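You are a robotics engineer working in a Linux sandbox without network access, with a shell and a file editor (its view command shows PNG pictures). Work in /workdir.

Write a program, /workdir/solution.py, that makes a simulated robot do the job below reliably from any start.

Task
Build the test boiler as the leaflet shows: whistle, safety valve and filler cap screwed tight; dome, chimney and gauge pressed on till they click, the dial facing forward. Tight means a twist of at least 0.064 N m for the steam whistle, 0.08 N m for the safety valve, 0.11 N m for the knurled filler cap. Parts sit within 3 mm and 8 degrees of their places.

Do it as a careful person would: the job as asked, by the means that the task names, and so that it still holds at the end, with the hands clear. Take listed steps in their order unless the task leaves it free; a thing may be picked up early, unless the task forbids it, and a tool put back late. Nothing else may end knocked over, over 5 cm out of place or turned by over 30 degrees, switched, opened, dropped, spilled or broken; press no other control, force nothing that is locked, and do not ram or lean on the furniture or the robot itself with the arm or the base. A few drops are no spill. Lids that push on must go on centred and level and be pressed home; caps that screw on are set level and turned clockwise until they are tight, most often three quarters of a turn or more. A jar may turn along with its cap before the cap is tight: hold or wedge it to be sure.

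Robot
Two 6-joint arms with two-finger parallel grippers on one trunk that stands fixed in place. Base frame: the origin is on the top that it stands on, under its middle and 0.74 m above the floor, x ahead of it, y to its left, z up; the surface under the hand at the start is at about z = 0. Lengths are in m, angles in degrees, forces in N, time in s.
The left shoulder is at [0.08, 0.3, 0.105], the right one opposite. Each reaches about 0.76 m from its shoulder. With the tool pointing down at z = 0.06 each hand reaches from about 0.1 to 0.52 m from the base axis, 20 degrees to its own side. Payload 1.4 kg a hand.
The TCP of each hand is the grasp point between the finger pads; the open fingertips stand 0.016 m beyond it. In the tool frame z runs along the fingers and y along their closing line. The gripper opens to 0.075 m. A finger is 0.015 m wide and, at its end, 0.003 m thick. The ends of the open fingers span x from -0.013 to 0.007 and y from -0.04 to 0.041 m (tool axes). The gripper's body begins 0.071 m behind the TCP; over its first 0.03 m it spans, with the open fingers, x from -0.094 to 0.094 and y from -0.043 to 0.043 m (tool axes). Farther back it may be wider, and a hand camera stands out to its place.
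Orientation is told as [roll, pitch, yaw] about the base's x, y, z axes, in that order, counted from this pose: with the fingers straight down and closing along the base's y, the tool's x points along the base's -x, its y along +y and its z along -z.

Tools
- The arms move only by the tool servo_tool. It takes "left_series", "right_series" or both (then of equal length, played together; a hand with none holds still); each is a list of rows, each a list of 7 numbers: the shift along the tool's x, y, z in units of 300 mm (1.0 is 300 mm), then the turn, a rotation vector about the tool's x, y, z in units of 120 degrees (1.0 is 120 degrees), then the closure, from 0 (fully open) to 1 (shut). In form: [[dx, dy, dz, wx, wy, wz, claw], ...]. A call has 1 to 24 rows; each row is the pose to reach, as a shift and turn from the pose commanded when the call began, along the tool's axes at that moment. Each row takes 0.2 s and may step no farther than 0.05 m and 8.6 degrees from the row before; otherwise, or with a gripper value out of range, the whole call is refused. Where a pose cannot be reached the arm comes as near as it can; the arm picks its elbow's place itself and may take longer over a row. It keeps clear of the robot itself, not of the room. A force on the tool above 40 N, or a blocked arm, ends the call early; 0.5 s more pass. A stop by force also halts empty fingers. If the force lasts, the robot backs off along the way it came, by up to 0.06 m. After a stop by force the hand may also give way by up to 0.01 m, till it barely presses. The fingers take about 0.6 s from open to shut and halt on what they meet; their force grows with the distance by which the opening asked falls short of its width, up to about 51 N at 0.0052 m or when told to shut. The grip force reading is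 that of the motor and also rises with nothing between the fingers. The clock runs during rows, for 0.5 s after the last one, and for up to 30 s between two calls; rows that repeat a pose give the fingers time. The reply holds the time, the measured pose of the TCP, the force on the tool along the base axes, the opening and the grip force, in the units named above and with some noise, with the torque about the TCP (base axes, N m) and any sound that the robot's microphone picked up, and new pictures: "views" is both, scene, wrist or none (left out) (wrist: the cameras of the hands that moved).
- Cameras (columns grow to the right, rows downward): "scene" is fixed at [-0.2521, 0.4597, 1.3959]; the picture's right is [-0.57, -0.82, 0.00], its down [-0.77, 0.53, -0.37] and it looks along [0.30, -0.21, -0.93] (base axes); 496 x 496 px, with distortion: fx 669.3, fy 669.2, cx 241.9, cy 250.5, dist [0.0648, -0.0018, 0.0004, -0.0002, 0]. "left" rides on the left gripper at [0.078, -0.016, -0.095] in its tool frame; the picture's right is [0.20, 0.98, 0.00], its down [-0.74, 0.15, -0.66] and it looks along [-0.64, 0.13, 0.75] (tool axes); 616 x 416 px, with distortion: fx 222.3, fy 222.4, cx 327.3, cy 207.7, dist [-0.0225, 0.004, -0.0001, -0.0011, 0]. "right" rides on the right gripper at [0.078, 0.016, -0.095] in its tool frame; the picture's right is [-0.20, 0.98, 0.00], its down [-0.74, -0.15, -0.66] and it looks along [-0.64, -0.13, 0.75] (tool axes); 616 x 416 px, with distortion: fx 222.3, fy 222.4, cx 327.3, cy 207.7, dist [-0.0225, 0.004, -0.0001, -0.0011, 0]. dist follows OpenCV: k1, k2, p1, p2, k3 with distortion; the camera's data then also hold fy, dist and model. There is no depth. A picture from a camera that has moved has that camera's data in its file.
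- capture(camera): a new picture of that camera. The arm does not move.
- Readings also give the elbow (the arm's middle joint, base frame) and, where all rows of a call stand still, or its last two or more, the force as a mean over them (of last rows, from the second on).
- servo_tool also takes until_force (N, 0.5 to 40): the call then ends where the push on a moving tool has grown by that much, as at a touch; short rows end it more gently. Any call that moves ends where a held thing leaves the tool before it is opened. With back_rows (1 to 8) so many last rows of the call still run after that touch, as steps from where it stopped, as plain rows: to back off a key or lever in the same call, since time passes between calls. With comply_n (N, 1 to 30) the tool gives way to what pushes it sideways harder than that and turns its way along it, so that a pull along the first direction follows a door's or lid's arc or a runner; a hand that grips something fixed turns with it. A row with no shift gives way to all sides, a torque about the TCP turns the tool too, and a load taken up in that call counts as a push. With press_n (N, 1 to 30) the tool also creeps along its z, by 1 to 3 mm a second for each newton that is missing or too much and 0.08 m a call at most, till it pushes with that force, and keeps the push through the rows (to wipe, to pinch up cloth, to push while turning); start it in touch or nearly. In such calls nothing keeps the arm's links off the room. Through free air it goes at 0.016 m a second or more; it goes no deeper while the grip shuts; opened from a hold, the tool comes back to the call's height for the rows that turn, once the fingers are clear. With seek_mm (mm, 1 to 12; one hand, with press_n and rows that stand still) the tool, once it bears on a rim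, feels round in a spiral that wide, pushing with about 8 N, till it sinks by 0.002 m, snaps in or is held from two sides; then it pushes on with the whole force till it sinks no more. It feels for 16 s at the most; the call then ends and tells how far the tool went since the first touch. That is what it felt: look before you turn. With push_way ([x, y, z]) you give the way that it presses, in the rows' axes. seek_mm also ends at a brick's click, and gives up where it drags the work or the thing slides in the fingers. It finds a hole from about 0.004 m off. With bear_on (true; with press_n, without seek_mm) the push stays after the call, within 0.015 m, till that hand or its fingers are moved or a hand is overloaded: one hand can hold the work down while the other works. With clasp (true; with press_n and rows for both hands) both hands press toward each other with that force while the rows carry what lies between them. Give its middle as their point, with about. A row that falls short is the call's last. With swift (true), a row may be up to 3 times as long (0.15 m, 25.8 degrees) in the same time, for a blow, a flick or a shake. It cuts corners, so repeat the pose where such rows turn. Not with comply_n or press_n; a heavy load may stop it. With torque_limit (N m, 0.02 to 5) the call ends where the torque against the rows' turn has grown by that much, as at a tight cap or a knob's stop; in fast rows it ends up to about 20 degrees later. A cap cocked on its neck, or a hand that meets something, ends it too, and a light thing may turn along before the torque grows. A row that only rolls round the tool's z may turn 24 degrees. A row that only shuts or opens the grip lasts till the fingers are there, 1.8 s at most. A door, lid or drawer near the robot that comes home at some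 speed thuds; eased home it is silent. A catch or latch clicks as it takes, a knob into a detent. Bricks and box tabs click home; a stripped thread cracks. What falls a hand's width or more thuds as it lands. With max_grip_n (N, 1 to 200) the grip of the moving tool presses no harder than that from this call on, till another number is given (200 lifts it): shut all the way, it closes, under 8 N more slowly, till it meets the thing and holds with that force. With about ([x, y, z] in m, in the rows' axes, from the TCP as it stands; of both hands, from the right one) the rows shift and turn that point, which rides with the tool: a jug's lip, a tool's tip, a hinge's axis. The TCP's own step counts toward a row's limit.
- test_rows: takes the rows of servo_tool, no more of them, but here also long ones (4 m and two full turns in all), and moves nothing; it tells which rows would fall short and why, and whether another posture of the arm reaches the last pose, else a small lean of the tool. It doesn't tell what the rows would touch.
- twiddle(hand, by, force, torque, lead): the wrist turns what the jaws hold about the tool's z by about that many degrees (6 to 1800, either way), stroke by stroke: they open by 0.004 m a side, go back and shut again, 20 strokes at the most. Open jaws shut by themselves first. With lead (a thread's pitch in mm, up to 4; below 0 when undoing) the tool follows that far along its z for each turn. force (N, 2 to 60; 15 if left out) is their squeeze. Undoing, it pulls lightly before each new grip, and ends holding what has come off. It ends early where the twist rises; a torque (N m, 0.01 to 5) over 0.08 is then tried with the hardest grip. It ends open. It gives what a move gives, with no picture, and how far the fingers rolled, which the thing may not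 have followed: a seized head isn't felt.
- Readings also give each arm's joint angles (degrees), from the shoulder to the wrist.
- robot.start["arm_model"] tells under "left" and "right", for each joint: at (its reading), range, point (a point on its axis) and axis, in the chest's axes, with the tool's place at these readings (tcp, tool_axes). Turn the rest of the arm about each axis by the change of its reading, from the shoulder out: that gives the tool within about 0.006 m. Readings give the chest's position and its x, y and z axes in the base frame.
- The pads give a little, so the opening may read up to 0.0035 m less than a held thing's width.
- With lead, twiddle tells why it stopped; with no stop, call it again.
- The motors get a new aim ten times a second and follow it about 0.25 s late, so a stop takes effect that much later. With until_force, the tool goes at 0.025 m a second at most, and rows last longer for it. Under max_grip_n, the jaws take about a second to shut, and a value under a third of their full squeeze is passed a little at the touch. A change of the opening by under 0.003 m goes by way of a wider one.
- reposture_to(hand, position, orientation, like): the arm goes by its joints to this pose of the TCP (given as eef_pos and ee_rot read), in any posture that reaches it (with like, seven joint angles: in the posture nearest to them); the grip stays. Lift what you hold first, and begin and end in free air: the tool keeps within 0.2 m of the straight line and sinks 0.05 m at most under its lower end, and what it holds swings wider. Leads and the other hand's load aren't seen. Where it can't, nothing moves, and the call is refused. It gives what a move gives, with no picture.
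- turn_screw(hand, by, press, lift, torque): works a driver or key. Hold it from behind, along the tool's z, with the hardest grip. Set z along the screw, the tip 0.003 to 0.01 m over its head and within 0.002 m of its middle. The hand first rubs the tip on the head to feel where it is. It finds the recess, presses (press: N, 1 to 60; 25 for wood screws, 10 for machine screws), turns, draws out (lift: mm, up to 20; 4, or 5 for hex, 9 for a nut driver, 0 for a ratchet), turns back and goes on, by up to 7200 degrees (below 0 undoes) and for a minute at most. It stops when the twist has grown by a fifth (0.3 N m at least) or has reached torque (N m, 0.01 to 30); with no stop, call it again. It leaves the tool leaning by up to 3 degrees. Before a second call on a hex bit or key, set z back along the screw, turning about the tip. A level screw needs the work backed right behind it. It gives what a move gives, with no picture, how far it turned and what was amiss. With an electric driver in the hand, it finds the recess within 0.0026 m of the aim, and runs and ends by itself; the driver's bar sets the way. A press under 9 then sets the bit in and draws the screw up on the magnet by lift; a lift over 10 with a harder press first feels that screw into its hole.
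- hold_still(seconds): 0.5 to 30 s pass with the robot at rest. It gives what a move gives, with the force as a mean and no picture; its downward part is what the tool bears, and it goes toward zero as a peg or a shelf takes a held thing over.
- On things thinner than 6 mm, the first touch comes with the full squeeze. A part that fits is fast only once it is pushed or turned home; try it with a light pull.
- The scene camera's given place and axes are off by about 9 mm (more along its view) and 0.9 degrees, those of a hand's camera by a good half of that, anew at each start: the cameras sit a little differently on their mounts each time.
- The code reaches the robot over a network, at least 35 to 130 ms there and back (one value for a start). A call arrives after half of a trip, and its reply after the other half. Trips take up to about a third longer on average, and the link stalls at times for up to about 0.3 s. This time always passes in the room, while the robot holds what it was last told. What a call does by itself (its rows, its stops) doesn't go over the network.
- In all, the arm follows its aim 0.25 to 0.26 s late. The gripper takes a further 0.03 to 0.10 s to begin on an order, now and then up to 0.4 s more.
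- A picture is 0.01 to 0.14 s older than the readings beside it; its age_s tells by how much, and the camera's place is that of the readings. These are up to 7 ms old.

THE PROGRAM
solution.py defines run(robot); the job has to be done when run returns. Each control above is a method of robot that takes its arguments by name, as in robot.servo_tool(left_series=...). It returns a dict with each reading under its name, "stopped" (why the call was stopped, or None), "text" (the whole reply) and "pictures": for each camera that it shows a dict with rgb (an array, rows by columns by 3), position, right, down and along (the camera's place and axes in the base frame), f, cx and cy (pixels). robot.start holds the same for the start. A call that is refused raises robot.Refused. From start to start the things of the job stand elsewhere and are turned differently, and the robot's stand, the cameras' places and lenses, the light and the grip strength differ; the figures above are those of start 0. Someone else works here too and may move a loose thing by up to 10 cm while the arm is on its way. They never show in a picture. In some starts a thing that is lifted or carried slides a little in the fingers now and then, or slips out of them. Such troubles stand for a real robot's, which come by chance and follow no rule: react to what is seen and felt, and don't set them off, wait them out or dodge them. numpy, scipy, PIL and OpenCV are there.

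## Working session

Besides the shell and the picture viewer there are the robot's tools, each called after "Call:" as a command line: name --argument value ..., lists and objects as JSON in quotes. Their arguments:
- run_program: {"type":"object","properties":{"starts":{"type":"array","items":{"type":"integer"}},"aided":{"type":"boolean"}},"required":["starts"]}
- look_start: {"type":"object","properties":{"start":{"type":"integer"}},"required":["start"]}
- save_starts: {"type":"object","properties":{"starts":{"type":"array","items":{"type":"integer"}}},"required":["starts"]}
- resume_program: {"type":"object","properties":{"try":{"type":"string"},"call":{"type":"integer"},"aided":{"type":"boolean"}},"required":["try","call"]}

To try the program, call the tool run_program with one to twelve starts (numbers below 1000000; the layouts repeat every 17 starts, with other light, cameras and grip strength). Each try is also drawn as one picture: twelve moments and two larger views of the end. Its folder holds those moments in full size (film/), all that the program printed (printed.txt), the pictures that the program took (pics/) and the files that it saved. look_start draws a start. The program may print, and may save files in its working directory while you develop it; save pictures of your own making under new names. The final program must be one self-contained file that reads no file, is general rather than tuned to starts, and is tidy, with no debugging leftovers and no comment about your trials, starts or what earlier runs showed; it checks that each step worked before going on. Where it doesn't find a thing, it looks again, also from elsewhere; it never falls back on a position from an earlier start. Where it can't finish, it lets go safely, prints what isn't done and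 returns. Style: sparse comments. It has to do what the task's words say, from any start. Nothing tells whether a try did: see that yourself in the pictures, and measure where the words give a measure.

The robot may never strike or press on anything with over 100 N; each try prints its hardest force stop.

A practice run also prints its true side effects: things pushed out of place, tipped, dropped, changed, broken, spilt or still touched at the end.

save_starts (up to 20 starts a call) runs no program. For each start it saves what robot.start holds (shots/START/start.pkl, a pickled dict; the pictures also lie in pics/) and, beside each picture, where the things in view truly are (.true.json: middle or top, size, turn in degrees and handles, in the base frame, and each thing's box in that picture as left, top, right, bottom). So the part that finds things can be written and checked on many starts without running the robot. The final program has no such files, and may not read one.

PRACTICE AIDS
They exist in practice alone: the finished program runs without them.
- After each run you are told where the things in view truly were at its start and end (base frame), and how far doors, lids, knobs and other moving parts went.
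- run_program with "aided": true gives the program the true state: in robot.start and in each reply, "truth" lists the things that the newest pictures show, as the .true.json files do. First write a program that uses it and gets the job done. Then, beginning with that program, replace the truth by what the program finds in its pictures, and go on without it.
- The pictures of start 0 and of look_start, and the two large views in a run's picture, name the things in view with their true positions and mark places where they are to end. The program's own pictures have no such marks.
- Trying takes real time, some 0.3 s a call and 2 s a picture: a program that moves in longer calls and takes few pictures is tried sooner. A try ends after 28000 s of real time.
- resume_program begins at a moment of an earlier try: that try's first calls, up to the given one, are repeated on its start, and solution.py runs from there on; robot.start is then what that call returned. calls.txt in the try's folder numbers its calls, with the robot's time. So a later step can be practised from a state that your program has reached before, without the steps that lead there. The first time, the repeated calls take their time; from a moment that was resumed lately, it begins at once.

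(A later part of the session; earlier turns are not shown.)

```bash
cd /workdir; cat src/d_arm.py
```

```text
# ---------------------------------------------------------------- arms

FULL_GAP = 75 * MM
DRAG = np.array([.55, .9, 1.1, 1.1, 1., .95]) * DEG
STIFFNESS = np.array([80, 80, 80, 10, 10, 10])
BACKLASH, SPARE, LEAST_SPARE = .2 * DEG, 4 * DEG, 1.5 * DEG
FOLDED = np.array([0, -15, 65, 85, 90, 0]) * DEG
# Doubts on: joint offsets, sag, backlash, two terms of eccentricity, the base, the tool and a local remainder.
ARM_DOUBT = np.r_[[.03] * 6, [.08] * 6, [.003] * 6, [.008] * 12, spread(9, .5), spread(5, 1), spread(.7, .18)]
LOCAL = slice(42, 48)
# The left hand as balls (x, y, z, radius), for keeping clear of the robot itself.
BALLS = np.array([[85, -20, -142, 17], [-34, -5, -177, 33], [-53, 25, -59, 39], [-69, -40, -66, 25], [4, 41, -1, 3],
                  [3, -38, 3, 5], [-4, 52, -62, 14], [-8, -40, -57, 24]]) * MM
MAST = (np.array([.021, 0, 0]), np.array([-.072, 0, .3]), .032)
SELF_MARGIN = 10 * MM
# Below this row a hand's camera sees only the gripper.
LAST_ROW = 305
UPPER_ARM = Shape([cone('black', 46, (-46, 310), sides=8)])


def gap_to_rod(points, a, b):
    t = np.clip((points - a) @ (b - a) / ((b - a) @ (b - a)), 0, 1)
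    return norm(points - a - t[:, None] * (b - a))


class Chain:
    def __init__(self, start, name):
        model, chest = start['arm_model'][name], np.array(start['chest position'])
        self.real = norm(np.array(model['axis'])) > .5
        self.zero, self.limits = (np.array(model[key])[self.real] * DEG for key in ('at', 'range'))
        self.points = np.array(model['point'])[self.real] + chest
        self.axes = unit(np.array(model['axis'])[self.real])
        self.tool = pose(Rotation.from_matrix(np.array(model['tool_axes']).T).as_matrix(), model['tcp'] + chest)

    def links(self, q):
        T, frames = EYE, []
        for point, axis, angle in zip(self.points, self.axes, q - self.zero):
            R = cv2.Rodrigues(axis * angle)[0]
            T = T @ pose(R, point - R @ point)
            frames.append(T)
        return np.array(frames)

    def rods(self, q):
        """Foot, upper arm, forearm and hand, each as two ends and a radius."""
        frames, foot = self.links(q), self.points[0] * [1, 1, 0]
        joints = [apply(frames[k], self.points[k + 1]) for k in range(3)] + [(frames[-1] @ self.tool)[:3, 3]]
        return [(foot + [0, -.073, .042], foot + [0, .073, .042], .045), *zip(joints, joints[1:], (.05, .05, .08))]

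    def forward(self, q):
        """The tool's pose and its Jacobian along the tool's own axes."""
        frames = self.links(q)
        T = frames[-1] @ self.tool
        axes = np.einsum('nij,nj->ni', frames[:, :3, :3], self.axes)
        levers = T[:3, 3] - np.einsum('nij,nj->ni', frames[:, :3, :3], self.points) - frames[:, :3, 3]
        return T, np.c_[np.cross(axes, levers) @ T[:3, :3], axes @ T[:3, :3]].T

    def inverse(self, goal, q, margin=0.):
        """Joint angles near q that reach the goal, or None."""
        low, high = (self.limits + [margin, -margin]).T
        scale, last = np.array([1, 1, 1, .2, .2, .2]), np.inf
        for _ in range(40):
            T, J = self.forward(q)
            error, J = between(T, goal) * scale, J * scale[:, None]
            if norm(error) < 1e-5 and (low <= q).all() and (q <= high).all():
                return q
            if abs(norm(error) - last) < 1e-3 * norm(error):
                break
            last = norm(error)
            step = np.linalg.solve(J.T @ J + 1e-5 * np.eye(6), J.T @ error)
            q = np.clip(q + step * min(1, .4 / (abs(step).max() + 1e-12)), low, high)
        return None


class Arm:
    """One arm with its hand and camera. `pose` is where the tool truly is, as far as the filter knows."""

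    def __init__(self, robot, world, name):
        self.robot, self.world, self.name = robot, world, name
        self.chain, self.outward = Chain(robot.start, name), 1 if name == 'left' else -1
        self.errors = np.zeros(len(ARM_DOUBT))
        self.slot = world.enter(self, ARM_DOUBT)
        self.q = np.array(robot.start[name + '_joint angles'])[self.chain.real] * DEG
        self.slack, self.way, self.drag = np.zeros(6), np.zeros(6), DRAG.copy()
        self.drag_cov = np.tile(np.diag([.1, .2]) ** 2 * DEG ** 2, (6, 1, 1))
        self.load, self.held, self.push, self.astray, self.heard = None, 0., np.zeros(3), False, []
        self.fixtures = [MAST, *Chain(robot.start, 'right' if name == 'left' else 'left').rods(FOLDED)]
        self.read(robot.start)
        self.aim, self.opening = self.q.copy(), self.gap
        picture = Picture(robot.start['pictures'][name], LAST_ROW)
        self.camera = Thing(world, 'camera', inv(self.chain.forward(self.q)[0]) @ picture.given, spread(5, .35), self)
        self.view = View(self.camera, picture)
        raised = (self.stance(0, reach, height, lean * DEG)
                  for reach in (.15, .2, .27, .36) for height, lean in ((.1, 0), (.15, 0), (.19, 15), (.24, 30)))
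        self.cruising = [q for q in map(self.posture, raised) if q is not None]

    def read(self, reply):
        R = Rotation.from_euler('xyz', reply[self.name + '_ee_rot'], degrees=True).as_matrix()
        rough = np.array(reply[self.name + '_joint angles'])[self.chain.real] * DEG
        T, J = self.chain.forward(rough)
        weight = 1 / spread(.04, .04)
        miss = between(T, pose(R, reply[self.name + '_eef_pos']) @ DOWN)
        rows = np.vstack([J * weight[:, None], np.eye(6) / (.15 * DEG)])
        q = rough + np.linalg.lstsq(rows, np.r_[miss * weight, np.zeros(6)], rcond=None)[0]
        self.drift(norm(q - self.q))
        self.reply, self.q, self.gap = reply, q, reply[self.name + '_finger_gap']
        self.force, self.moment = (np.array(reply[self.name + key]) for key in ('_wrist_force', '_moment'))
        self.listen(reply)

    def listen(self, reply):
        for line in reply.get('text', '').splitlines():
            if line.startswith('heard'):
                self.heard += re.findall('snap|click|pop|crack|thud', line)

    def drift(self, travel):
        """The local remainder of the arm's error fades as the joints move."""
        keep = np.exp(-travel / (50 * DEG))
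        i = np.arange(self.slot.start, self.slot.stop)[LOCAL]
        self.errors = np.r_[self.errors[:LOCAL.start], keep * self.errors[LOCAL]]
        self.world.cov[i] *= keep
        self.world.cov[:, i] *= keep
        self.world.cov[i, i] += (1 - keep ** 2) * ARM_DOUBT[LOCAL] ** 2

    def imagine(self, q, slack):
        """Takes the arm to stand otherwise, without moving it, and tells how it stood."""
        before = self.q, self.slack
        self.drift(norm(q - self.q))
        self.q, self.slack = q, slack
        return before

    def nudge(self, error):
        self.errors = self.errors + error

    def causes(self, q, slack):
        T, J = self.chain.forward(q)
        up = T[2, :3]
        return np.array([np.ones(6), up @ J[:3] + np.cross([-.044, 0, -.15], up) @ J[3:], slack, np.sin(q), np.cos(q)])

    def bent(self, q, slack):
        T, J = self.chain.forward(q + (self.errors[:30].reshape(5, 6) * self.causes(q, slack)).sum(0))
        return twist(self.errors[30:36]) @ T @ twist(self.errors[36:42] + self.errors[LOCAL]), J

    @property
    def pose(self):
        return self.bent(self.q, self.slack)[0]

    def jacobian(self):
        T, J = self.bent(self.q, self.slack)
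        A = np.zeros((6, len(self.world.cov)))
        A[:, self.slot] = np.hstack([*(J * c for c in self.causes(self.q, self.slack)), adjoint(inv(T)), np.eye(6), np.eye(6)])
        return A

    def own_room(self, q):
        """How far the hand is from the robot itself."""
        balls = apply(self.chain.forward(q)[0], BALLS[:, :3] * [1, self.outward, 1])
        return min((gap_to_rod(balls, a, b) - r - BALLS[:, 3]).min() for a, b, r in self.chain.rods(q)[:2] + self.fixtures)

    def spare(self, q):
        return np.minimum(q - self.chain.limits[:, 0], self.chain.limits[:, 1] - q).min()

    def solve(self, goal, q, slack=None, margin=DEG):
        """Joint readings near q at which the tool truly is at the goal, or None."""
        for leeway in (-10 * DEG, -10 * DEG, margin):
            flaw = inv(self.bent(q, self.slack if slack is None else slack)[0]) @ self.chain.forward(q)[0]
            q = self.chain.inverse(goal @ flaw, q, leeway)
            if q is None:
                break
        return q

    def posture(self, goal, spare=SPARE):
        """Joint readings for a goal anywhere, with some travel to spare, or None."""
        away = goal[:3, 3] + [-.044, 0, -.15] @ goal[:3, :3].T - self.chain.points[0]
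        bearing = np.arctan2(away[1], away[0])
        side = np.sign(self.chain.axes[0, 2])
        q = np.array([side * bearing, 10 * DEG, 110 * DEG, 60 * DEG, 90 * DEG, side * wrap(bearing - heading(goal))])
        return self.solve(goal, q, np.zeros(6), spare) if abs(q[5]) < 135 * DEG and norm(away) < .62 else None

    def need(self, goal, near=None):
        q = self.solve(goal, self.q if near is None else near, np.zeros(6))
        if q is None:
            raise Trouble(f'the {self.name} arm cannot reach its goal')
        return q

    def line(self, goals, pace=1.):
        """Joint path along straight lines through the goals; it may cut corners that are out of reach."""
        here, path = self.pose, [self.q]
        for goal in goals:
            step = between(here, goal)
            count = int(max(norm(step[:3]) / .03, norm(step[3:]) / (6 * DEG)) / pace) + 1
            for k in range(1, count + 1):
                q = self.solve(here @ twist(step * k / count), path[-1])
                path += [] if q is None else [q]
            here = goal
        if q is None:
            raise Trouble(f'the {self.name} arm cannot reach its goal')
        return path[1:]

    def series(self, aims):
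        origin, claw = self.chain.forward(self.aim)[0], float(np.clip(1 - self.opening / FULL_GAP, 0, 1))
        rows = [np.zeros(6)]
        for aim in aims:
            row = between(origin, self.chain.forward(aim)[0])
            if norm(row[3:] - rows[-1][3:]) > np.pi:
                row[3:] -= 2 * np.pi * unit(row[3:])
            rows.append(row)
        return {self.name + '_series': [[*map(float, row / spread(300, 120)), claw] for row in rows[1:]]}

    def allows(self, path):
        """Asks the robot whether it would follow the path without meeting itself."""
        pick = np.unique(np.linspace(0, len(path) - 1, 24).round().astype(int))
        return 'fall short:' not in self.robot.test_rows(**self.series([path[i] for i in pick]))['text']

    def send(self, aims, **options):
        """Plays joint aims as rows, cut into allowed steps and calls."""
        rows, waiting = [self.aim], [np.clip(aim, *(self.chain.limits + [.3 * DEG, -.3 * DEG]).T) for aim in aims]
        while waiting:
            step = between(self.chain.forward(rows[-1])[0], self.chain.forward(waiting[0])[0])
            if norm(step[:3]) < .048 and norm(step[3:]) < 8.3 * DEG:
                rows.append(waiting.pop(0))
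            else:
                waiting.insert(0, (rows[-1] + waiting[0]) / 2)
        while len(rows) > 1:
            turned = np.cumsum(abs(np.diff(rows[:25], axis=0)).sum(1))
            count = 24 if np.ptp(rows[:25], axis=0).sum() < 2 else max(1, int((turned < 2).sum()))
            try:
                self.read(self.robot.servo_tool(**self.series(rows[1:count + 1]), **options))
            except self.robot.Refused as refusal:
                raise Trouble(f'a move was refused ({refusal})')
            rows = rows[min(count, len(rows) - 1):]
            self.aim, stop = rows[0], self.reply['stopped'] or ''
            halted = stop or 'as far as the arm can' in self.reply['text']
            if halted:
                self.lose_aim()
                dbg(self, 'STOP', extra(self.reply))  #DBG
            if self.load and (self.gap < self.held - 5 * MM or 'left the tool' in stop):
                raise Slipped(f'the {self.load.name} has slipped out of the fingers')
            if halted:
                raise Stopped(f'the {self.name} arm was stopped')

    def lose_aim(self):
        self.aim, self.astray = self.q.copy(), True
        self.drag_cov[:, 0, :] = self.drag_cov[:, :, 0] = 0
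        self.drag_cov[:, 0, 0] = (3 * self.drag) ** 2

    def strain(self, q):
        """How far the joints must be led to give the force `push` at the load."""
        if not self.push.any():
            return np.zeros(6)
        T, J = self.bent(q, self.slack)
        force, point = self.push @ T[:3, :3], apply(self.load.local, self.load.shape.bounds.mean(0))
        return (force @ J[:3] + np.cross(point, force) @ J[3:]) / STIFFNESS

    def drive(self, path, rest=2, free=True):
        """Follows a joint path, leading each joint by its friction; free moves also teach that friction."""
        q, slack, aims = self.q, self.slack, []
        lead, way = .6 * np.clip(self.aim - self.strain(q) - q, -self.drag, self.drag), np.zeros(6)
        for target in path:
            moving = abs(target - q) > .02 * DEG
            way = np.where(moving, np.sign(target - q), way)
            lead = np.where(moving, way * self.drag, lead)
            slack = np.clip(slack + (target - q) * moving / BACKLASH, -1, 1)
            q = np.where(moving, target, q)
            aims.append(q + lead + self.strain(q))
        before = self.q
        self.send(aims + aims[-1:] * rest)
        self.slack = np.clip(self.slack + (self.q - before) / BACKLASH, -1, 1) if len(path) == 1 else slack
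        if free:
            self.learn(way, way != 0, norm(self.q - before), .25 * DEG)

    def learn(self, way, moved, travel, noise):
        """Updates each joint's friction, and the aim that the motors are taken to hold."""
        self.aim, lag = self.aim.copy(), self.aim - self.strain(self.q) - self.q
        for j, cov in enumerate(self.drag_cov):
            cov += np.eye(2) * (.025 * DEG + .002 * travel) ** 2
            if moved[j]:
                h = np.array([1, -way[j]])
                gain = cov @ h / (h @ cov @ h + noise ** 2)
                offset, more = gain * (way[j] * self.drag[j] - lag[j])
                self.aim[j] += offset
                self.drag[j] = np.clip(self.drag[j] + more, .5 * DRAG[j], 2 * DRAG[j])
                cov -= np.outer(gain, h @ cov)

    def dither(self, q):
        """Rocks the joints about q with a fading swing, which leaves them there in spite of their friction."""
        J = self.chain.forward(q)[1]
        sways = [np.array([1, a, b, c, d, 1]) * self.drag for a in (1, -1) for b in (1, -1) for c in (1, -1) for d in (1, -1)]
        sway = min(sways, key=lambda s: norm(J[:3] @ s) - 2 * min(SELF_MARGIN, *(self.own_room(q + k * s) for k in (1.7, -1.7))))
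        swings = np.repeat(np.linspace(1.7, .3, 11) * (-1) ** np.arange(11), 2)
        middle = q + self.strain(q)
        self.send([middle + swing * sway for swing in swings] + [middle])
        self.slack, self.astray = np.zeros(6), False
        self.learn(np.zeros(6), np.ones(6), 0, .07 * DEG)

    def follow(self, path, free=True):
        last = path[-2] if len(path) > 1 else self.q
        if abs(path[-1] - last).max() > 1.5 * DEG:
            path = [*path[:-1], last + .8 * (path[-1] - last), path[-1]]
        self.drive(path, free=free)

    def move(self, *goals, pace=1., free=True):
        self.follow(self.line(goals, pace), free)

    def miss(self, goal):
        error = between(self.pose, goal)
        return max(norm(error[:3]), norm(error[3:]) * .06)

    def settle(self, goal, within):
        if self.miss(goal) > 3 * MM:
            self.move(goal)
        for slack in (1, 1.5):
            if self.miss(goal) > slack * within:
                self.dither(self.need(goal))

    def bear_down(self, force):
        """Presses the load straight down with this force beyond the joints' friction."""
        self.push = np.array([0, 0, -force])
        strain = self.strain(self.q)
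        aim = self.q + strain + self.drag * np.clip(strain / (.3 * DEG), -1, 1)
        self.send(list(np.linspace(self.aim, aim, 6)[1:]) + [aim] * 2)

    def relax(self):
        self.push = np.zeros(3)
        self.send([(self.aim + self.q) / 2, self.q])

    def grip(self, opening, force=200):
        self.opening = opening
        self.send([self.aim] * 3, max_grip_n=force)

    def fingers(self):
        return Shape(finger_solids(self.gap / MM))

    def calibrate(self):
        """Finds the camera's place on the hand from the fingers in its picture."""
        fingers = Thing(self.world, 'fingers', EYE, spread(.1, .05), self)
        fingers.shape = self.fingers()
        return self.world.spot(self.view, fingers)

    def look(self, *things):
        """Takes a picture and fits these things in it, the largest first."""
        reply = self.robot.capture(camera=self.name)
        self.listen(reply)
        picture = Picture(reply['pictures'][self.name], LAST_ROW)
        shoulder, elbow, _ = self.chain.rods(self.q)[1]
        upright = Rotation.align_vectors([elbow - shoulder], [(0, 0, 1)])[0].as_matrix()
        picture.hide_grey(UPPER_ARM, inv(self.camera.pose) @ pose(upright, shoulder))
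        self.view = View(self.camera, picture, [(self.fingers(), inv(self.camera.local))])
        return [self.world.spot(self.view, thing) for thing in things]

    def orient(self, thing):
        """Finds which way a fitting's hexagon faces in the last picture."""
        start, yaws, scores = thing.local, np.arange(6) * 10 * DEG, []
        for yaw in yaws:
            thing.local = start @ turn(z=yaw)
            scores.append(self.world.match(self.view, thing).score)
        thing.local = start
        thing.spin(np.angle(np.exp(6j * yaws) @ scores) / 6)
        dbg(self, 'orient', np.array(scores), vec(between(start, thing.local))[5])  #DBG

    def stance(self, bearing, reach, height, lean=0., roll=0.):
        """A tool pose over the table, told from the arm's foot; with lean the fingers point outward."""
        place = shift(*self.chain.points[0, :2]) @ turn(z=bearing) @ shift(reach, 0, height)
        return place @ turn(y=-lean) @ turn(z=roll) @ DOWN
```

```bash
cd /workdir; cat src/b_vision.py; cat src/f_parts.py src/g_righting.py
```

```text
# ---------------------------------------------------------------- pictures

class Picture:
    def __init__(self, shot, last_row=9999):
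        self.rgb = shot['rgb']
        self.size = np.array(self.rgb.shape[1::-1])
        self.focal = np.array([shot['f'], shot.get('fy', shot['f'])])
        self.centre = np.array([shot['cx'], shot['cy']])
        self.lens = np.array(shot.get('dist', np.zeros(5)), float)
        axes = np.array([shot['right'], shot['down'], shot['along']]).T
        self.given = pose(Rotation.from_matrix(axes).as_matrix(), shot['position'])
        r, g, b = np.moveaxis(self.rgb.astype(np.float32) / 255, 2, 0)
        self.look = np.dstack([2 * np.sqrt(.3 * r + .59 * g + .11 * b + .02),
                               2 * (r - g) / (r + g + .15), 1.2 * (g - b) / (g + b + .15)])
        self.hidden, self.slopes = np.zeros(self.rgb.shape[:2], bool), {}
        self.hidden[last_row:] = True

    def project(self, X):
        x, y = np.moveaxis(np.clip(X[..., :2] / np.maximum(X[..., 2:], 1e-3), -2.5, 2.5), -1, 0)
        k1, k2, p1, p2, k3 = self.lens
        r2 = x * x + y * y
        g = 1 + r2 * (k1 + r2 * (k2 + r2 * k3))
        return np.stack([x * g + 2 * p1 * x * y + p2 * (r2 + 2 * x * x),
                         y * g + 2 * p2 * x * y + p1 * (r2 + 2 * y * y)], -1) * self.focal + self.centre

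    def rays(self, pixels):
        u = cv2.undistortPoints((np.reshape(pixels, (-1, 1, 2)) - self.centre) / self.focal, np.eye(3), self.lens)
        return unit(np.c_[u[:, 0], np.ones(len(u))])

    def shows(self, pixels):
        u = np.clip(pixels.round().astype(int), 0, self.size - 1)
        return ((u > 2) & (u < self.size - 3)).all(-1) & ~self.hidden[u[..., 1], u[..., 0]]

    def sample(self, pixels):
        return cv2.remap(self.look, pixels.astype(np.float32), None, cv2.INTER_LINEAR, borderMode=cv2.BORDER_REPLICATE)

    def gradients(self, blur):
        """Blurred unit gradients of the three channels, and their direction regardless of sign."""
        if blur not in self.slopes:
            smooth = cv2.GaussianBlur(self.look, (0, 0), .8)
            gx, gy = (cv2.Sobel(smooth, cv2.CV_32F, dx, 1 - dx) / 8 for dx in (1, 0))
            size = np.sqrt((gx ** 2 + gy ** 2).sum(2, keepdims=True) + .04 ** 2)
            gx, gy = gx / size, gy / size
            g = np.dstack([gx, gy, (gx ** 2 - gy ** 2).sum(2), 2 * (gx * gy).sum(2)])
            g[self.hidden] = 0
            g = cv2.GaussianBlur(g, (0, 0), blur) * np.float32(np.hypot(1, blur / 1.5))
            g[[0, -1]] = g[:, [0, -1]] = 0
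            self.slopes[blur] = g
        return self.slopes[blur]

    def slopes_at(self, pixels, blur):
        u = np.clip(pixels + .5, 0, self.size - 1).astype(int)
        return self.gradients(blur)[u[..., 1], u[..., 0]]

    def without(self, items, margin=3):
        """A copy in which these shapes, at their poses in the camera's frame, are blanked out."""
        rest, mask = copy.copy(self), np.zeros(self.hidden.shape, np.uint8)
        for shape, T in items:
            for X in (apply(T, points) for points in shape.pieces):
                if (X[:, 2] > .015).any():
                    cv2.fillConvexPoly(mask, cv2.convexHull(self.project(X[X[:, 2] > .015]).astype(np.int32)), 1)
        rest.hidden, rest.slopes = self.hidden | (cv2.dilate(mask, np.ones((2 * margin + 1,) * 2)) > 0), {}
        return rest

    def hide_grey(self, shape, T):
        """Blanks out what hangs in from the top without colour, within a shape that roughly holds it."""
        grey = abs(cv2.GaussianBlur(self.look, (0, 0), 1.2)[..., 1:]).sum(2) < .25
        grey = cv2.morphologyEx(grey.astype(np.uint8), cv2.MORPH_CLOSE, np.ones((5, 21)))
        hanging = np.logical_and.accumulate((grey > 0) & self.without([(shape, T)]).hidden)
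        self.hidden |= cv2.dilate(hanging.astype(np.uint8), np.ones((7, 7))) > 0


def wanted_slopes(across, change):
    """What Picture.gradients holds at edges with these directions and changes of colour."""
    x, y = across[..., :1], across[..., 1:]
    return np.concatenate([.6 * change * x, .6 * change * y, .4 * (x * x - y * y), .8 * x * y], -1, dtype=np.float32)


class Outline:
    """The edges that a shape at T (in the camera's frame) shows, with other shapes around it."""

    def __init__(self, picture, shape, T, others=(), ground='table'):
        self.picture, self.T = picture, T
        facing = ((inv(T)[:3, 3] - shape.points)[:, None] * shape.flanks).sum(2) > 0
        i = np.flatnonzero((facing[:, 0] ^ facing[:, 1]) | (facing[:, 0] & shape.sharp))
        X = apply(T, shape.points[i])
        pixels = picture.project(X)
        along = picture.project(apply(T, shape.points[i] + shape.steps[i])) - pixels
        keep = (X[:, 2] > .015) & picture.shows(pixels) & (i * .618034 % 1 < norm(along) / 1.5)
        i, X, pixels, across = i[keep], X[keep], pixels[keep], unit(along[keep, ::-1] * [1, -1])
        n = len(i)
        depth, stuff, normal = np.full(3 * n, 9.), np.full(3 * n, STUFFS.index(ground)), np.zeros((3 * n, 3))
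        if n:
            rays = np.vstack([unit(X), picture.rays(pixels - .6 * across), picture.rays(pixels + .6 * across)])
            for other, at in [(shape, T), *others]:
                d, face = other.cast(inv(at)[:3, 3], rays @ at[:3, :3])
                near = d < depth
                depth[near], stuff[near] = d[near], other.stuff[face[near]]
                normal[near] = other.normals[face[near]] @ at[:3, :3].T
        depth, stuff, normal = depth.reshape(3, n), stuff.reshape(3, n), normal.reshape(3, n, 3)
        keep = (stuff[1] != stuff[2]) | ((normal[1] * normal[2]).sum(1) < .85) | (abs(depth[1] - depth[2]) > .008)
        keep &= depth[0] > norm(X) - .4 * MM
        self.index, self.pixels, self.across = i[keep], pixels[keep], across[keep]
        self.points = shape.points[self.index]
        change = COLOURS[stuff[2, keep]] - COLOURS[stuff[1, keep]]
        self.change, self.contrast = unit(change), np.clip(norm(change) / .5, .2, 1)

    def __len__(self):
        return len(self.index)

    def flow(self):
        """Pixel motion of each edge point for the six motions of the shape."""
        moved = [self.picture.project(apply(self.T @ twist(e * 1e-5), self.points)) for e in np.eye(6)]
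        return (np.stack(moved, 2) - self.pixels[..., None]) / 1e-5

    def peaks(self, reach):
        """Offsets and weights of the picture's strongest edges across each edge point."""
        s = np.arange(-reach - .5, reach + .51, .5)
        line = self.pixels[:, None] + s[:, None] * self.across[:, None]
        aside = self.across[:, None, ::-1] * [.8, -.8]
        look = sum(self.picture.sample(line + k * aside) for k in (-1, 0, 1)) / 3
        slope = look[:, 2:] - look[:, :-2]
        size = norm(slope)
        agrees = np.clip(.35 + (slope * self.change[:, None]).sum(2) / (size + 1e-6), .03, 1)
        agrees = np.where(self.change.any(1)[:, None], agrees, .7)
        a, b, c = size[:, :-2], size[:, 1:-1], size[:, 2:]
        weight = ((b >= a) & (b > c)) * agrees[:, 1:-1] * b ** 2 / (b ** 2 + .09 ** 2)
        offset = s[2:-2] + .5 * np.clip((a - c) / (2 * (a - 2 * b + c) - 1e-9), -.5, .5)
        best = np.argsort(-weight, 1)[:, :6]
        return np.take_along_axis(offset, best, 1), np.take_along_axis(weight, best, 1)

    def rate(self, pixels, pick, blur):
        """How well the picked edge points match the picture when moved to each row of pixels."""
        wanted = wanted_slopes(self.across[pick], self.change[pick])
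        return self.picture.slopes_at(pixels, blur).reshape(len(pixels), -1) @ wanted.ravel() / len(pick)

    def some(self, count):
        return np.unique(np.linspace(0, len(self) - 1, count).astype(int))


def pull(offsets, weights, moved, width):
    near = weights * np.exp(-.5 * ((offsets - moved[:, None]) / width) ** 2)
    total = near.sum(1)
    return (near * offsets).sum(1) / (total + 1e-9), np.minimum(total, 1)


class Fit:
    """Moves a shape from `start` onto the picture's edges, under a prior around `expected`."""

    def __init__(self, draw, start, expected, cov, widths):
        self.T, self.score, self.count, self.merit, self.surprise = start, 0., 0, -9., 0.
        prior = np.linalg.inv(cov)
        for width in widths:
            edges = draw(self.T)
            if len(edges) < 12:
                self.score = 0.
                return
            offsets, weights = edges.peaks(int(2 * width + 2))
            J = np.einsum('nij,ni->nj', edges.flow(), edges.across)
            away, x = between(expected, self.T), np.zeros(6)
            for k in range(6):
                target, hit = pull(offsets, weights, J @ x, width * (1 - .06 * k))
                trust = hit / (hit + .15) * .15 / min(width, 1.5) ** 2
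                self.info = J.T @ (J * trust[:, None])
                x = np.linalg.solve(self.info + prior, J.T @ (trust * target) - prior @ away)
            self.T, self.score, self.count = self.T @ twist(x), np.average(hit, weights=edges.contrast), len(edges)
        self.surprise = np.sqrt((away + x) @ prior @ (away + x))
        self.merit = self.score - .004 * self.surprise ** 2


def track(draw, expected, cov):
    """Searches the likely poses along the directions that show most, then refines the best of them."""
    edges = draw(expected)
    if len(edges) < 12:
        return Fit(draw, expected, expected, cov, [1])
    pick, root = edges.some(120), np.linalg.cholesky(cov)
    flow = edges.flow()[pick] @ root
    power, ways = np.linalg.eigh(np.einsum('nij,nik->jk', flow, flow) / len(pick))
    reach = 3 * np.sqrt(np.maximum(power, 0))
    if reach[-1] < 2.5:
        return Fit(draw, expected, expected, cov, (1.2, .8))
    pitch = 1.5
    while np.prod(2 * np.round(reach / pitch) + 1) > 20000:
        pitch *= 1.2
    axes = [np.linspace(-3, 3, 2 * n + 1) if n else [0.] for n in np.round(reach / pitch).astype(int)]
    z = np.stack(np.meshgrid(*axes, indexing='ij'), -1).reshape(-1, 6) @ ways.T
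    z = z[norm(z) < 4.2]
    blur, moves = max(1., round(pitch * .6)), flow.reshape(-1, 6).T
    rates = np.concatenate([edges.rate(edges.pixels[pick] + (part @ moves).reshape(len(part), -1, 2), pick, blur)
                            for part in np.array_split(z, len(z) // 2000 + 1)]) - .003 * norm(z) ** 2
    widths = [w for w in (5, 3.2, 2) if w < 1.2 * pitch] + [1.4, 1., .8]
    fits, top = [], rates.max()
    while len(fits) < 3 and rates.max() >= top - .2 * abs(top):
        best = z[rates.argmax()]
        fits.append(Fit(draw, expected @ twist(root @ best), expected, cov, widths))
        rates[norm((z - best) @ ways * reach / 3) < 2 * pitch] = -9
    return max(fits, key=lambda fit: fit.merit)


def tint(picture, shape, T, others):
    """The share of a shape's visible surface that has the right colour in the picture; gloss may have any."""
    rim = picture.project(apply(T, shape.points[::5]))
    pixels = np.stack(np.meshgrid(*np.linspace(rim.min(0), rim.max(0), 24).T), -1).reshape(-1, 2)
    rays = picture.rays(pixels)
    depth, face = shape.cast(inv(T)[:3, 3], rays @ T[:3, :3])
    seen = (depth < 9) & picture.shows(pixels) & (shape.stuff[face] != STUFFS.index('gloss'))
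    for other, at in others:
        seen &= other.cast(inv(at)[:3, 3], rays @ at[:3, :3])[0] > depth
    miss = (picture.sample(pixels[None])[0] - COLOURS[shape.stuff[face]]) / [1, .2, .2]
    return (np.exp(-.5 * norm(miss) ** 2) @ seen + 4) / (seen.sum() + 10)


# ---------------------------------------------------------------- searching whole pictures

PLAIN = Picture(dict(rgb=np.zeros((700, 700, 3)), f=222, cx=350, cy=350, position=(0, 0, 0),
                     right=(1, 0, 0), down=(0, 1, 0), along=(0, 0, 1)))
ASPECT = 18 * DEG
FLOORS = dict(table=0., tray=4 * MM, wood=14 * MM)


@lru_cache(None)
def aspect(shape, ground, azimuth, slant):
    """Points, directions and changes of colour along the edges that a shape shows from one side."""
    distance = .2 + .3 * norm(np.ptp(shape.bounds, axis=0))
    eye = shift(*shape.bounds.mean(0)) @ turn(z=azimuth * ASPECT) @ turn(y=slant * ASPECT) @ shift(z=distance) @ DOWN
    edges = Outline(PLAIN, shape, inv(eye), ground=ground)
    weight = np.cumsum(edges.contrast)
    pick = np.searchsorted(weight, (np.arange(120) + .5) * weight[-1] / 120)
    return edges.points[pick] - shape.bounds.mean(0), shape.steps[edges.index[pick]], edges.change[pick]


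def rate_places(picture, camera, thing, places, blur, skip):
    """How well the picture shows the thing standing at each place: x, y and z of its middle, and its yaw."""
    rates, back, away = np.zeros(len(places)), inv(camera), camera[:3, 3] - places[:, :3]
    azimuths = np.round((np.arctan2(away[:, 1], away[:, 0]) - places[:, 3]) % (2 * np.pi) / ASPECT).astype(int)
    keys = 100 * azimuths + np.round(np.arccos(unit(away)[:, 2]) / ASPECT).astype(int)
    for key in np.unique(keys):
        points, steps, change = (a[::skip] for a in aspect(thing.shape, thing.ground, key // 100, key % 100))
        for i in np.array_split(np.flatnonzero(keys == key), (keys == key).sum() // 2000 + 1):
            R = (back[:3, :3] @ Rotation.from_rotvec(places[i, 3:] * [0, 0, 1]).as_matrix()).transpose(0, 2, 1)
            X, run = points @ R + apply(back, places[i, :3])[:, None], steps @ R
            across = unit((run[..., :2] * X[..., 2:] - X[..., :2] * run[..., 2:])[..., ::-1] * [1e6, -1e6])
            rates[i] = np.einsum('nkc,nkc->n', picture.slopes_at(picture.project(X), blur), wanted_slopes(across, change))
    return rates * skip / 120


def places_shown(picture, camera, thing):
    """Places for an upright thing all over the picture, a few pixels apart, and the blur that bridges them."""
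    size = np.ptp(thing.shape.bounds, axis=0)
    pitch = int(min(2.3 + norm(size) / .035, 11))
    pixels = np.mgrid[:picture.size[0]:pitch, :picture.size[1]:pitch].reshape(2, -1).T
    rays = picture.rays(pixels) @ camera[:3, :3].T
    ranges = (FLOORS[thing.ground] + size[2] / 2 - camera[2, 3]) / np.minimum(rays[:, 2], -.01)
    busy = cv2.blur(norm(picture.gradients(1)[..., :6]), (6 * pitch, 6 * pitch))[pixels[:, 1], pixels[:, 0]]
    keep = (ranges < .42 + .6 * norm(size)) & (busy > .1)
    middles, facing = (camera[:3, 3] + rays * ranges[:, None])[keep], np.arctan2(rays[keep, 1], rays[keep, 0])
    turns = np.linspace(0, thing.period, int(thing.period * size[:2].max() / (4 * MM * pitch)) + 1, endpoint=False)
    return np.c_[np.repeat(middles, len(turns), 0), (facing[:, None] + turns).ravel()], round(pitch * .6)


def scan(shots, thing, places, blur):
    """The best few of the places, as rates and poses, going by all of these pictures and their cameras."""
    for skip, keep in ((4, 1500), (1, 100)):
        rates = sum(rate_places(picture, camera, thing, places, blur, skip) for picture, camera in shots)
        best = np.argsort(-rates)[:keep]
        places, rates = places[best], rates[best]
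    found = []
    for place, rate in zip(places, rates):
        T = shift(*place[:3]) @ turn(z=place[3]) @ shift(*-thing.shape.bounds.mean(0))
        if len(found) < 3 and not any(alike(thing, T, other) for _, other in found):
            found.append((rate, T))
    return found


def alike(thing, A, B):
    """Whether two poses of a thing differ little, except perhaps by half a turn."""
    near = norm((A - B)[:2, 3]) < 10 * MM + .1 * np.ptp(thing.shape.bounds[:, 0])
    return near and (not thing.period or abs(wrap(heading(A) - heading(B), np.pi)) < .5)

# ---------------------------------------------------------------- the parts and how to hold them

FINGER_TIP = 16 * MM
ALL_ROUND = range(0, 360, 15)
TURNS = 4


def above(T, height):
    return shift(z=height) @ T


def level(T):
    return shift(*T[:3, 3]) @ turn(z=heading(T))


class Side:
    """A way to close the jaws on a part: their yaw, its width there, and whether they set it upright and turn it."""

    def __init__(self, yaw, width, rights=True, turns=True):
        self.yaw, self.width, self.rights = yaw * DEG, width * MM, rights
        self.play = spread((ANY, .3, ANY), (.4 if rights else ANY, ANY, .4 if turns else ANY))


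class Foot:
    """The half size of a part that lies between lips, how far inside them to aim, and the pitch that clears the far one."""

    def __init__(self, half, leeway, pitch):
        self.half, self.leeway, self.pitch = np.array(half) * MM, np.array(leeway) * MM, pitch


class Part:
    """Where a part belongs, how deep it engages, and the ways to hold it; `girth` is the hold and bite after a fall."""

    def __init__(self, name, base, seat, depth, hold, girth, sides, spins, leans=(0, 10, -10, 20, -20, 30), banks=(0,),
                 bite=7, force=200, weight=0., torque=None, pitch=0., clicks=False, foot=None):
        self.name, self.base, self.seat, self.depth = name, base, shift(*np.array(seat) * MM), depth * MM
        self.spins, self.force, self.weight, self.torque, self.clicks = spins, force, weight, torque, clicks
        self.round, self.release = len(spins) > 2, (10 if torque else 7) * MM
        self.tilts = sorted(((lean, bank) for lean in leans for bank in banks), key=norm)
        self.hold, self.bite, self.girth, self.sides, self.foot = hold, bite * MM, girth, sides, foot
        self.lead, self.thread = pitch * MM / (2 * np.pi), TURNS * pitch * MM
        self.free = 8 * MM - self.thread if torque else 5 * MM

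    def contact(self, side, bank):
        return shift(z=self.hold * MM) @ turn(z=side.yaw) @ turn(x=bank * DEG) @ DOWN

    def grasp(self, contact, lean=0):
        return contact @ turn(y=lean * DEG) @ shift(z=self.bite - FINGER_TIP)


def both(yaw, width, **more):
    return [Side(yaw, width, **more), Side(yaw + 180, width, **more)]


def fitting(name, hold, girth, width, **more):
    sides = [Side(yaw, width, turns=False) for yaw in ALL_ROUND]
    return Part(name, 'barrel', (STUDS[name][0], 0, BUSH_Z), STUDS[name][2], hold, girth, sides, ALL_ROUND, **more)


PARTS = [
    Part('burner', 'firebox', (WORKS_X, 0, PLATE_Z), 4.6, 16, (9, 3), both(90, 54) + both(0, 30), (0, 180), force=25,
         foot=Foot((27, 15), (3, 3), 5)),
    Part('barrel', 'firebox', (WORKS_X, 0, CRADLE_Z), 6.8, AXIS_Z, (AXIS_Z, 8), both(0, 56, rights=False), (0,),
         (0, 10, -10, 20, -20), (0, 10, -10, 18, -18), bite=11, weight=6., foot=Foot((86, 22), (7, 4), 3)),
    fitting('whistle', 24, (28, 2), 12, torque=.064, pitch=1.),
    fitting('valve', 24, (27, 2.5), 14, torque=.08, pitch=1.25),
    fitting('cap', 16, (13, 3), 21.3, torque=.11, pitch=1.5, force=40),
    fitting('dome', 14.5, (13, 4), 29.6, clicks=True),
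    fitting('chimney', 22, (45, 5), 21.6, clicks=True),
    Part('gauge', 'firebox', (*POST_AT, COLLAR_Z), 8, 29.1, (29.1, 2.5), both(0, 12) + both(90, 31, rights=False), (0,),
         banks=(0, 12, -12, 18, 24, -24, 30, -30), bite=5, clicks=True)]


Plan = namedtuple('Plan', 'arm side contact grasp spin value')


def ease(space, goals, enough):
    """From 0 to 1, how freely the hand stands at all of the goals; 0 if it cannot."""
    arm, worst = space.arm, 1.
    for goal in goals:
        q = arm.posture(goal, LEAST_SPARE)
        if q is None:
            return 0.
        worst = min(worst, (arm.own_room(q) - SELF_MARGIN) / .02, (space.room_at(goal) - 1.5 * MM) / enough,
                    (arm.spare(q) - LEAST_SPARE) / (5 * DEG), (arm.chain.limits[5, 1] - abs(q[5])) / (25 * DEG))
        if worst < -.4:
            return 0.
    return worst if worst > .1 else .1 * np.exp(10 * (worst - .1))


def opening_for(width):
    return min(width + 18 * MM, FULL_GAP)


def bearing(arm, T):
    return np.arctan2(*(T[:3, 3] - arm.chain.points[0])[1::-1])


def askew(arm, T):
    return abs(wrap(heading(T) - bearing(arm, T)))


def choose(arms, part, start, seat, best_value=0.):
    """The easiest way to take the part from the start (None: any) to the seat with one grasp, if one beats the value."""
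    best = None

    @lru_cache(None)
    def space(arm, gap):
        return Space(arm, gap, without=[arm.world.things[part.name]])

    for lean, bank in part.tilts:
        worth = 1 / (1 + np.hypot(lean, bank) / 25)
        for arm in arms:
            setting = {}
            for side in part.sides:
                if bank and side.rights:
                    continue
                contact, width = part.contact(side, bank), side.width
                grasp = part.grasp(contact, lean)
                if worth <= best_value:
                    return best
                taking = 1.
                if start is not None:
                    at = level(start) @ grasp
                    taking = ease(space(arm, opening_for(width)), [at, above(at, 15 * MM)], 8 * MM) * (1 - .03 * askew(arm, at))
                if taking * worth <= best_value:
                    continue
                for spin in part.spins:
                    goal = seat @ turn(z=spin * DEG) @ grasp
                    key = round(heading(goal) / DEG) % 360 if part.round else (spin, side)
                    if key not in setting:
                        goals = [above(goal, part.depth + 6 * MM), goal]
                        if part.torque:
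                            goals += [seat @ turn(z=(spin + t) * DEG) @ part.grasp(contact, min(lean, 0)) for t in (-25, 25)]
                        setting[key] = ease(space(arm, width + part.release), goals, 2 * MM if part.name == 'burner' else 6 * MM)
                    value = min(taking, setting[key]) * worth * (1 - .1 * askew(arm, goal))
                    if value > best_value:
                        best, best_value = Plan(arm, side, contact, grasp, spin * DEG, value), value
    return best



# ---------------------------------------------------------------- setting a fallen part upright

# The gripper's body must pass over the trays' rims.
RIMS = 15 * MM


def rolling_holds(arms, part):
    """The grasps by which a part can be rolled about its x."""
    (height, bite), holds = part.girth, []
    for arm, side, angle in product(arms, part.sides, np.arange(-180, 180, 5) * DEG):
        across, along = abs(np.sin(side.yaw)) > .999, abs(np.cos(side.yaw)) > .999
        if across or along and abs(wrap(angle, np.pi)) < (1 if side.rights else 31) * DEG:
            contact = shift(z=height * MM) @ turn(z=side.yaw) @ turn(x=0. if across else angle) @ DOWN
            holds.append(Plan(arm, side, contact, contact @ turn(y=angle * across) @ shift(z=bite * MM - FINGER_TIP), 0., 0.))
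    return holds


def righting(arms, part, starts, places):
    """The first of the fewest regrasps that set the part upright: which start, the plan, and where to set the part down.

    The hand leans one way to take the part and the other way to set it down; a small tilt that is left rights itself.
    """
    holds = rolling_holds(arms, part)
    spots = [shift(*place) @ turn(z=yaw * DEG) for place in places for yaw in range(0, 360, 20)]

    @lru_cache(None)
    def space(arm, gap):
        return Space(arm, gap, without=[arm.world.things[part.name]])

    def headroom(goal):
        return (apply(goal, PALM)[:, 2].min() - RIMS) / .012 if goal[2, 2] < -.5 else 0.

    def worth(hold, T):
        goal = T @ hold.grasp
        if headroom(goal) <= 0:
            return 0.
        return min(headroom(goal), ease(space(hold.arm, opening_for(hold.side.width)), [goal, above(goal, 15 * MM)], 6 * MM))

    def taking(T, steps):
        best = .003, None, None
        for k, hold in enumerate(holds):
            value = worth(hold, T) if headroom(T @ hold.grasp) > 0 and fits(k, steps) else 0.
            if value > best[0] and min(value, setting(k, steps)[0]) > best[0]:
                best = min(value, setting(k, steps)[0]), hold, setting(k, steps)[1]
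        return best

    @lru_cache(None)
    def fits(k, steps):
        """The rolls at which this hold can set the part down, each with the roll to which it then settles."""
        rolls = [(rest + tilt, rest) for tilt in (0, 6, -6, 12, -12) for rest in ((0,), (90, -90), (90, -90, 180))[steps]]
        return [pair for pair in rolls if headroom(spots[0] @ rolled(part.name, pair[0])[1] @ holds[k].grasp) > 0]

    @lru_cache(None)
    def onward(spot, rest, steps):
        return taking(spots[spot] @ rolled(part.name, rest)[1], steps)[0]

    @lru_cache(None)
    def setting(k, steps):
        best = 0., None
        for (roll, rest), spot in product(fits(k, steps), range(len(spots))):
            T, share = spots[spot] @ rolled(part.name, roll)[1], 1 - abs(roll - rest) / 24
            if best[0] < .35 * share:
                value = worth(holds[k], T) * share
                value = min(value, onward(spot, rest, steps - 1)) if steps and value > best[0] else value
                best = (value, T) if value > best[0] else best
        return best

    ways = []
    for steps, (k, start) in product(range(3), enumerate(starts)):
        value, hold, goal = taking(start, steps)
        ways += [(value / 4 ** steps, k, hold, goal)] if hold else []
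        if ways and value > .05:
            break
    if not ways:
        raise Hopeless(f'the {part.name} has fallen where no arm can set it up')
    return max(ways, key=lambda way: way[0])[1:]
```

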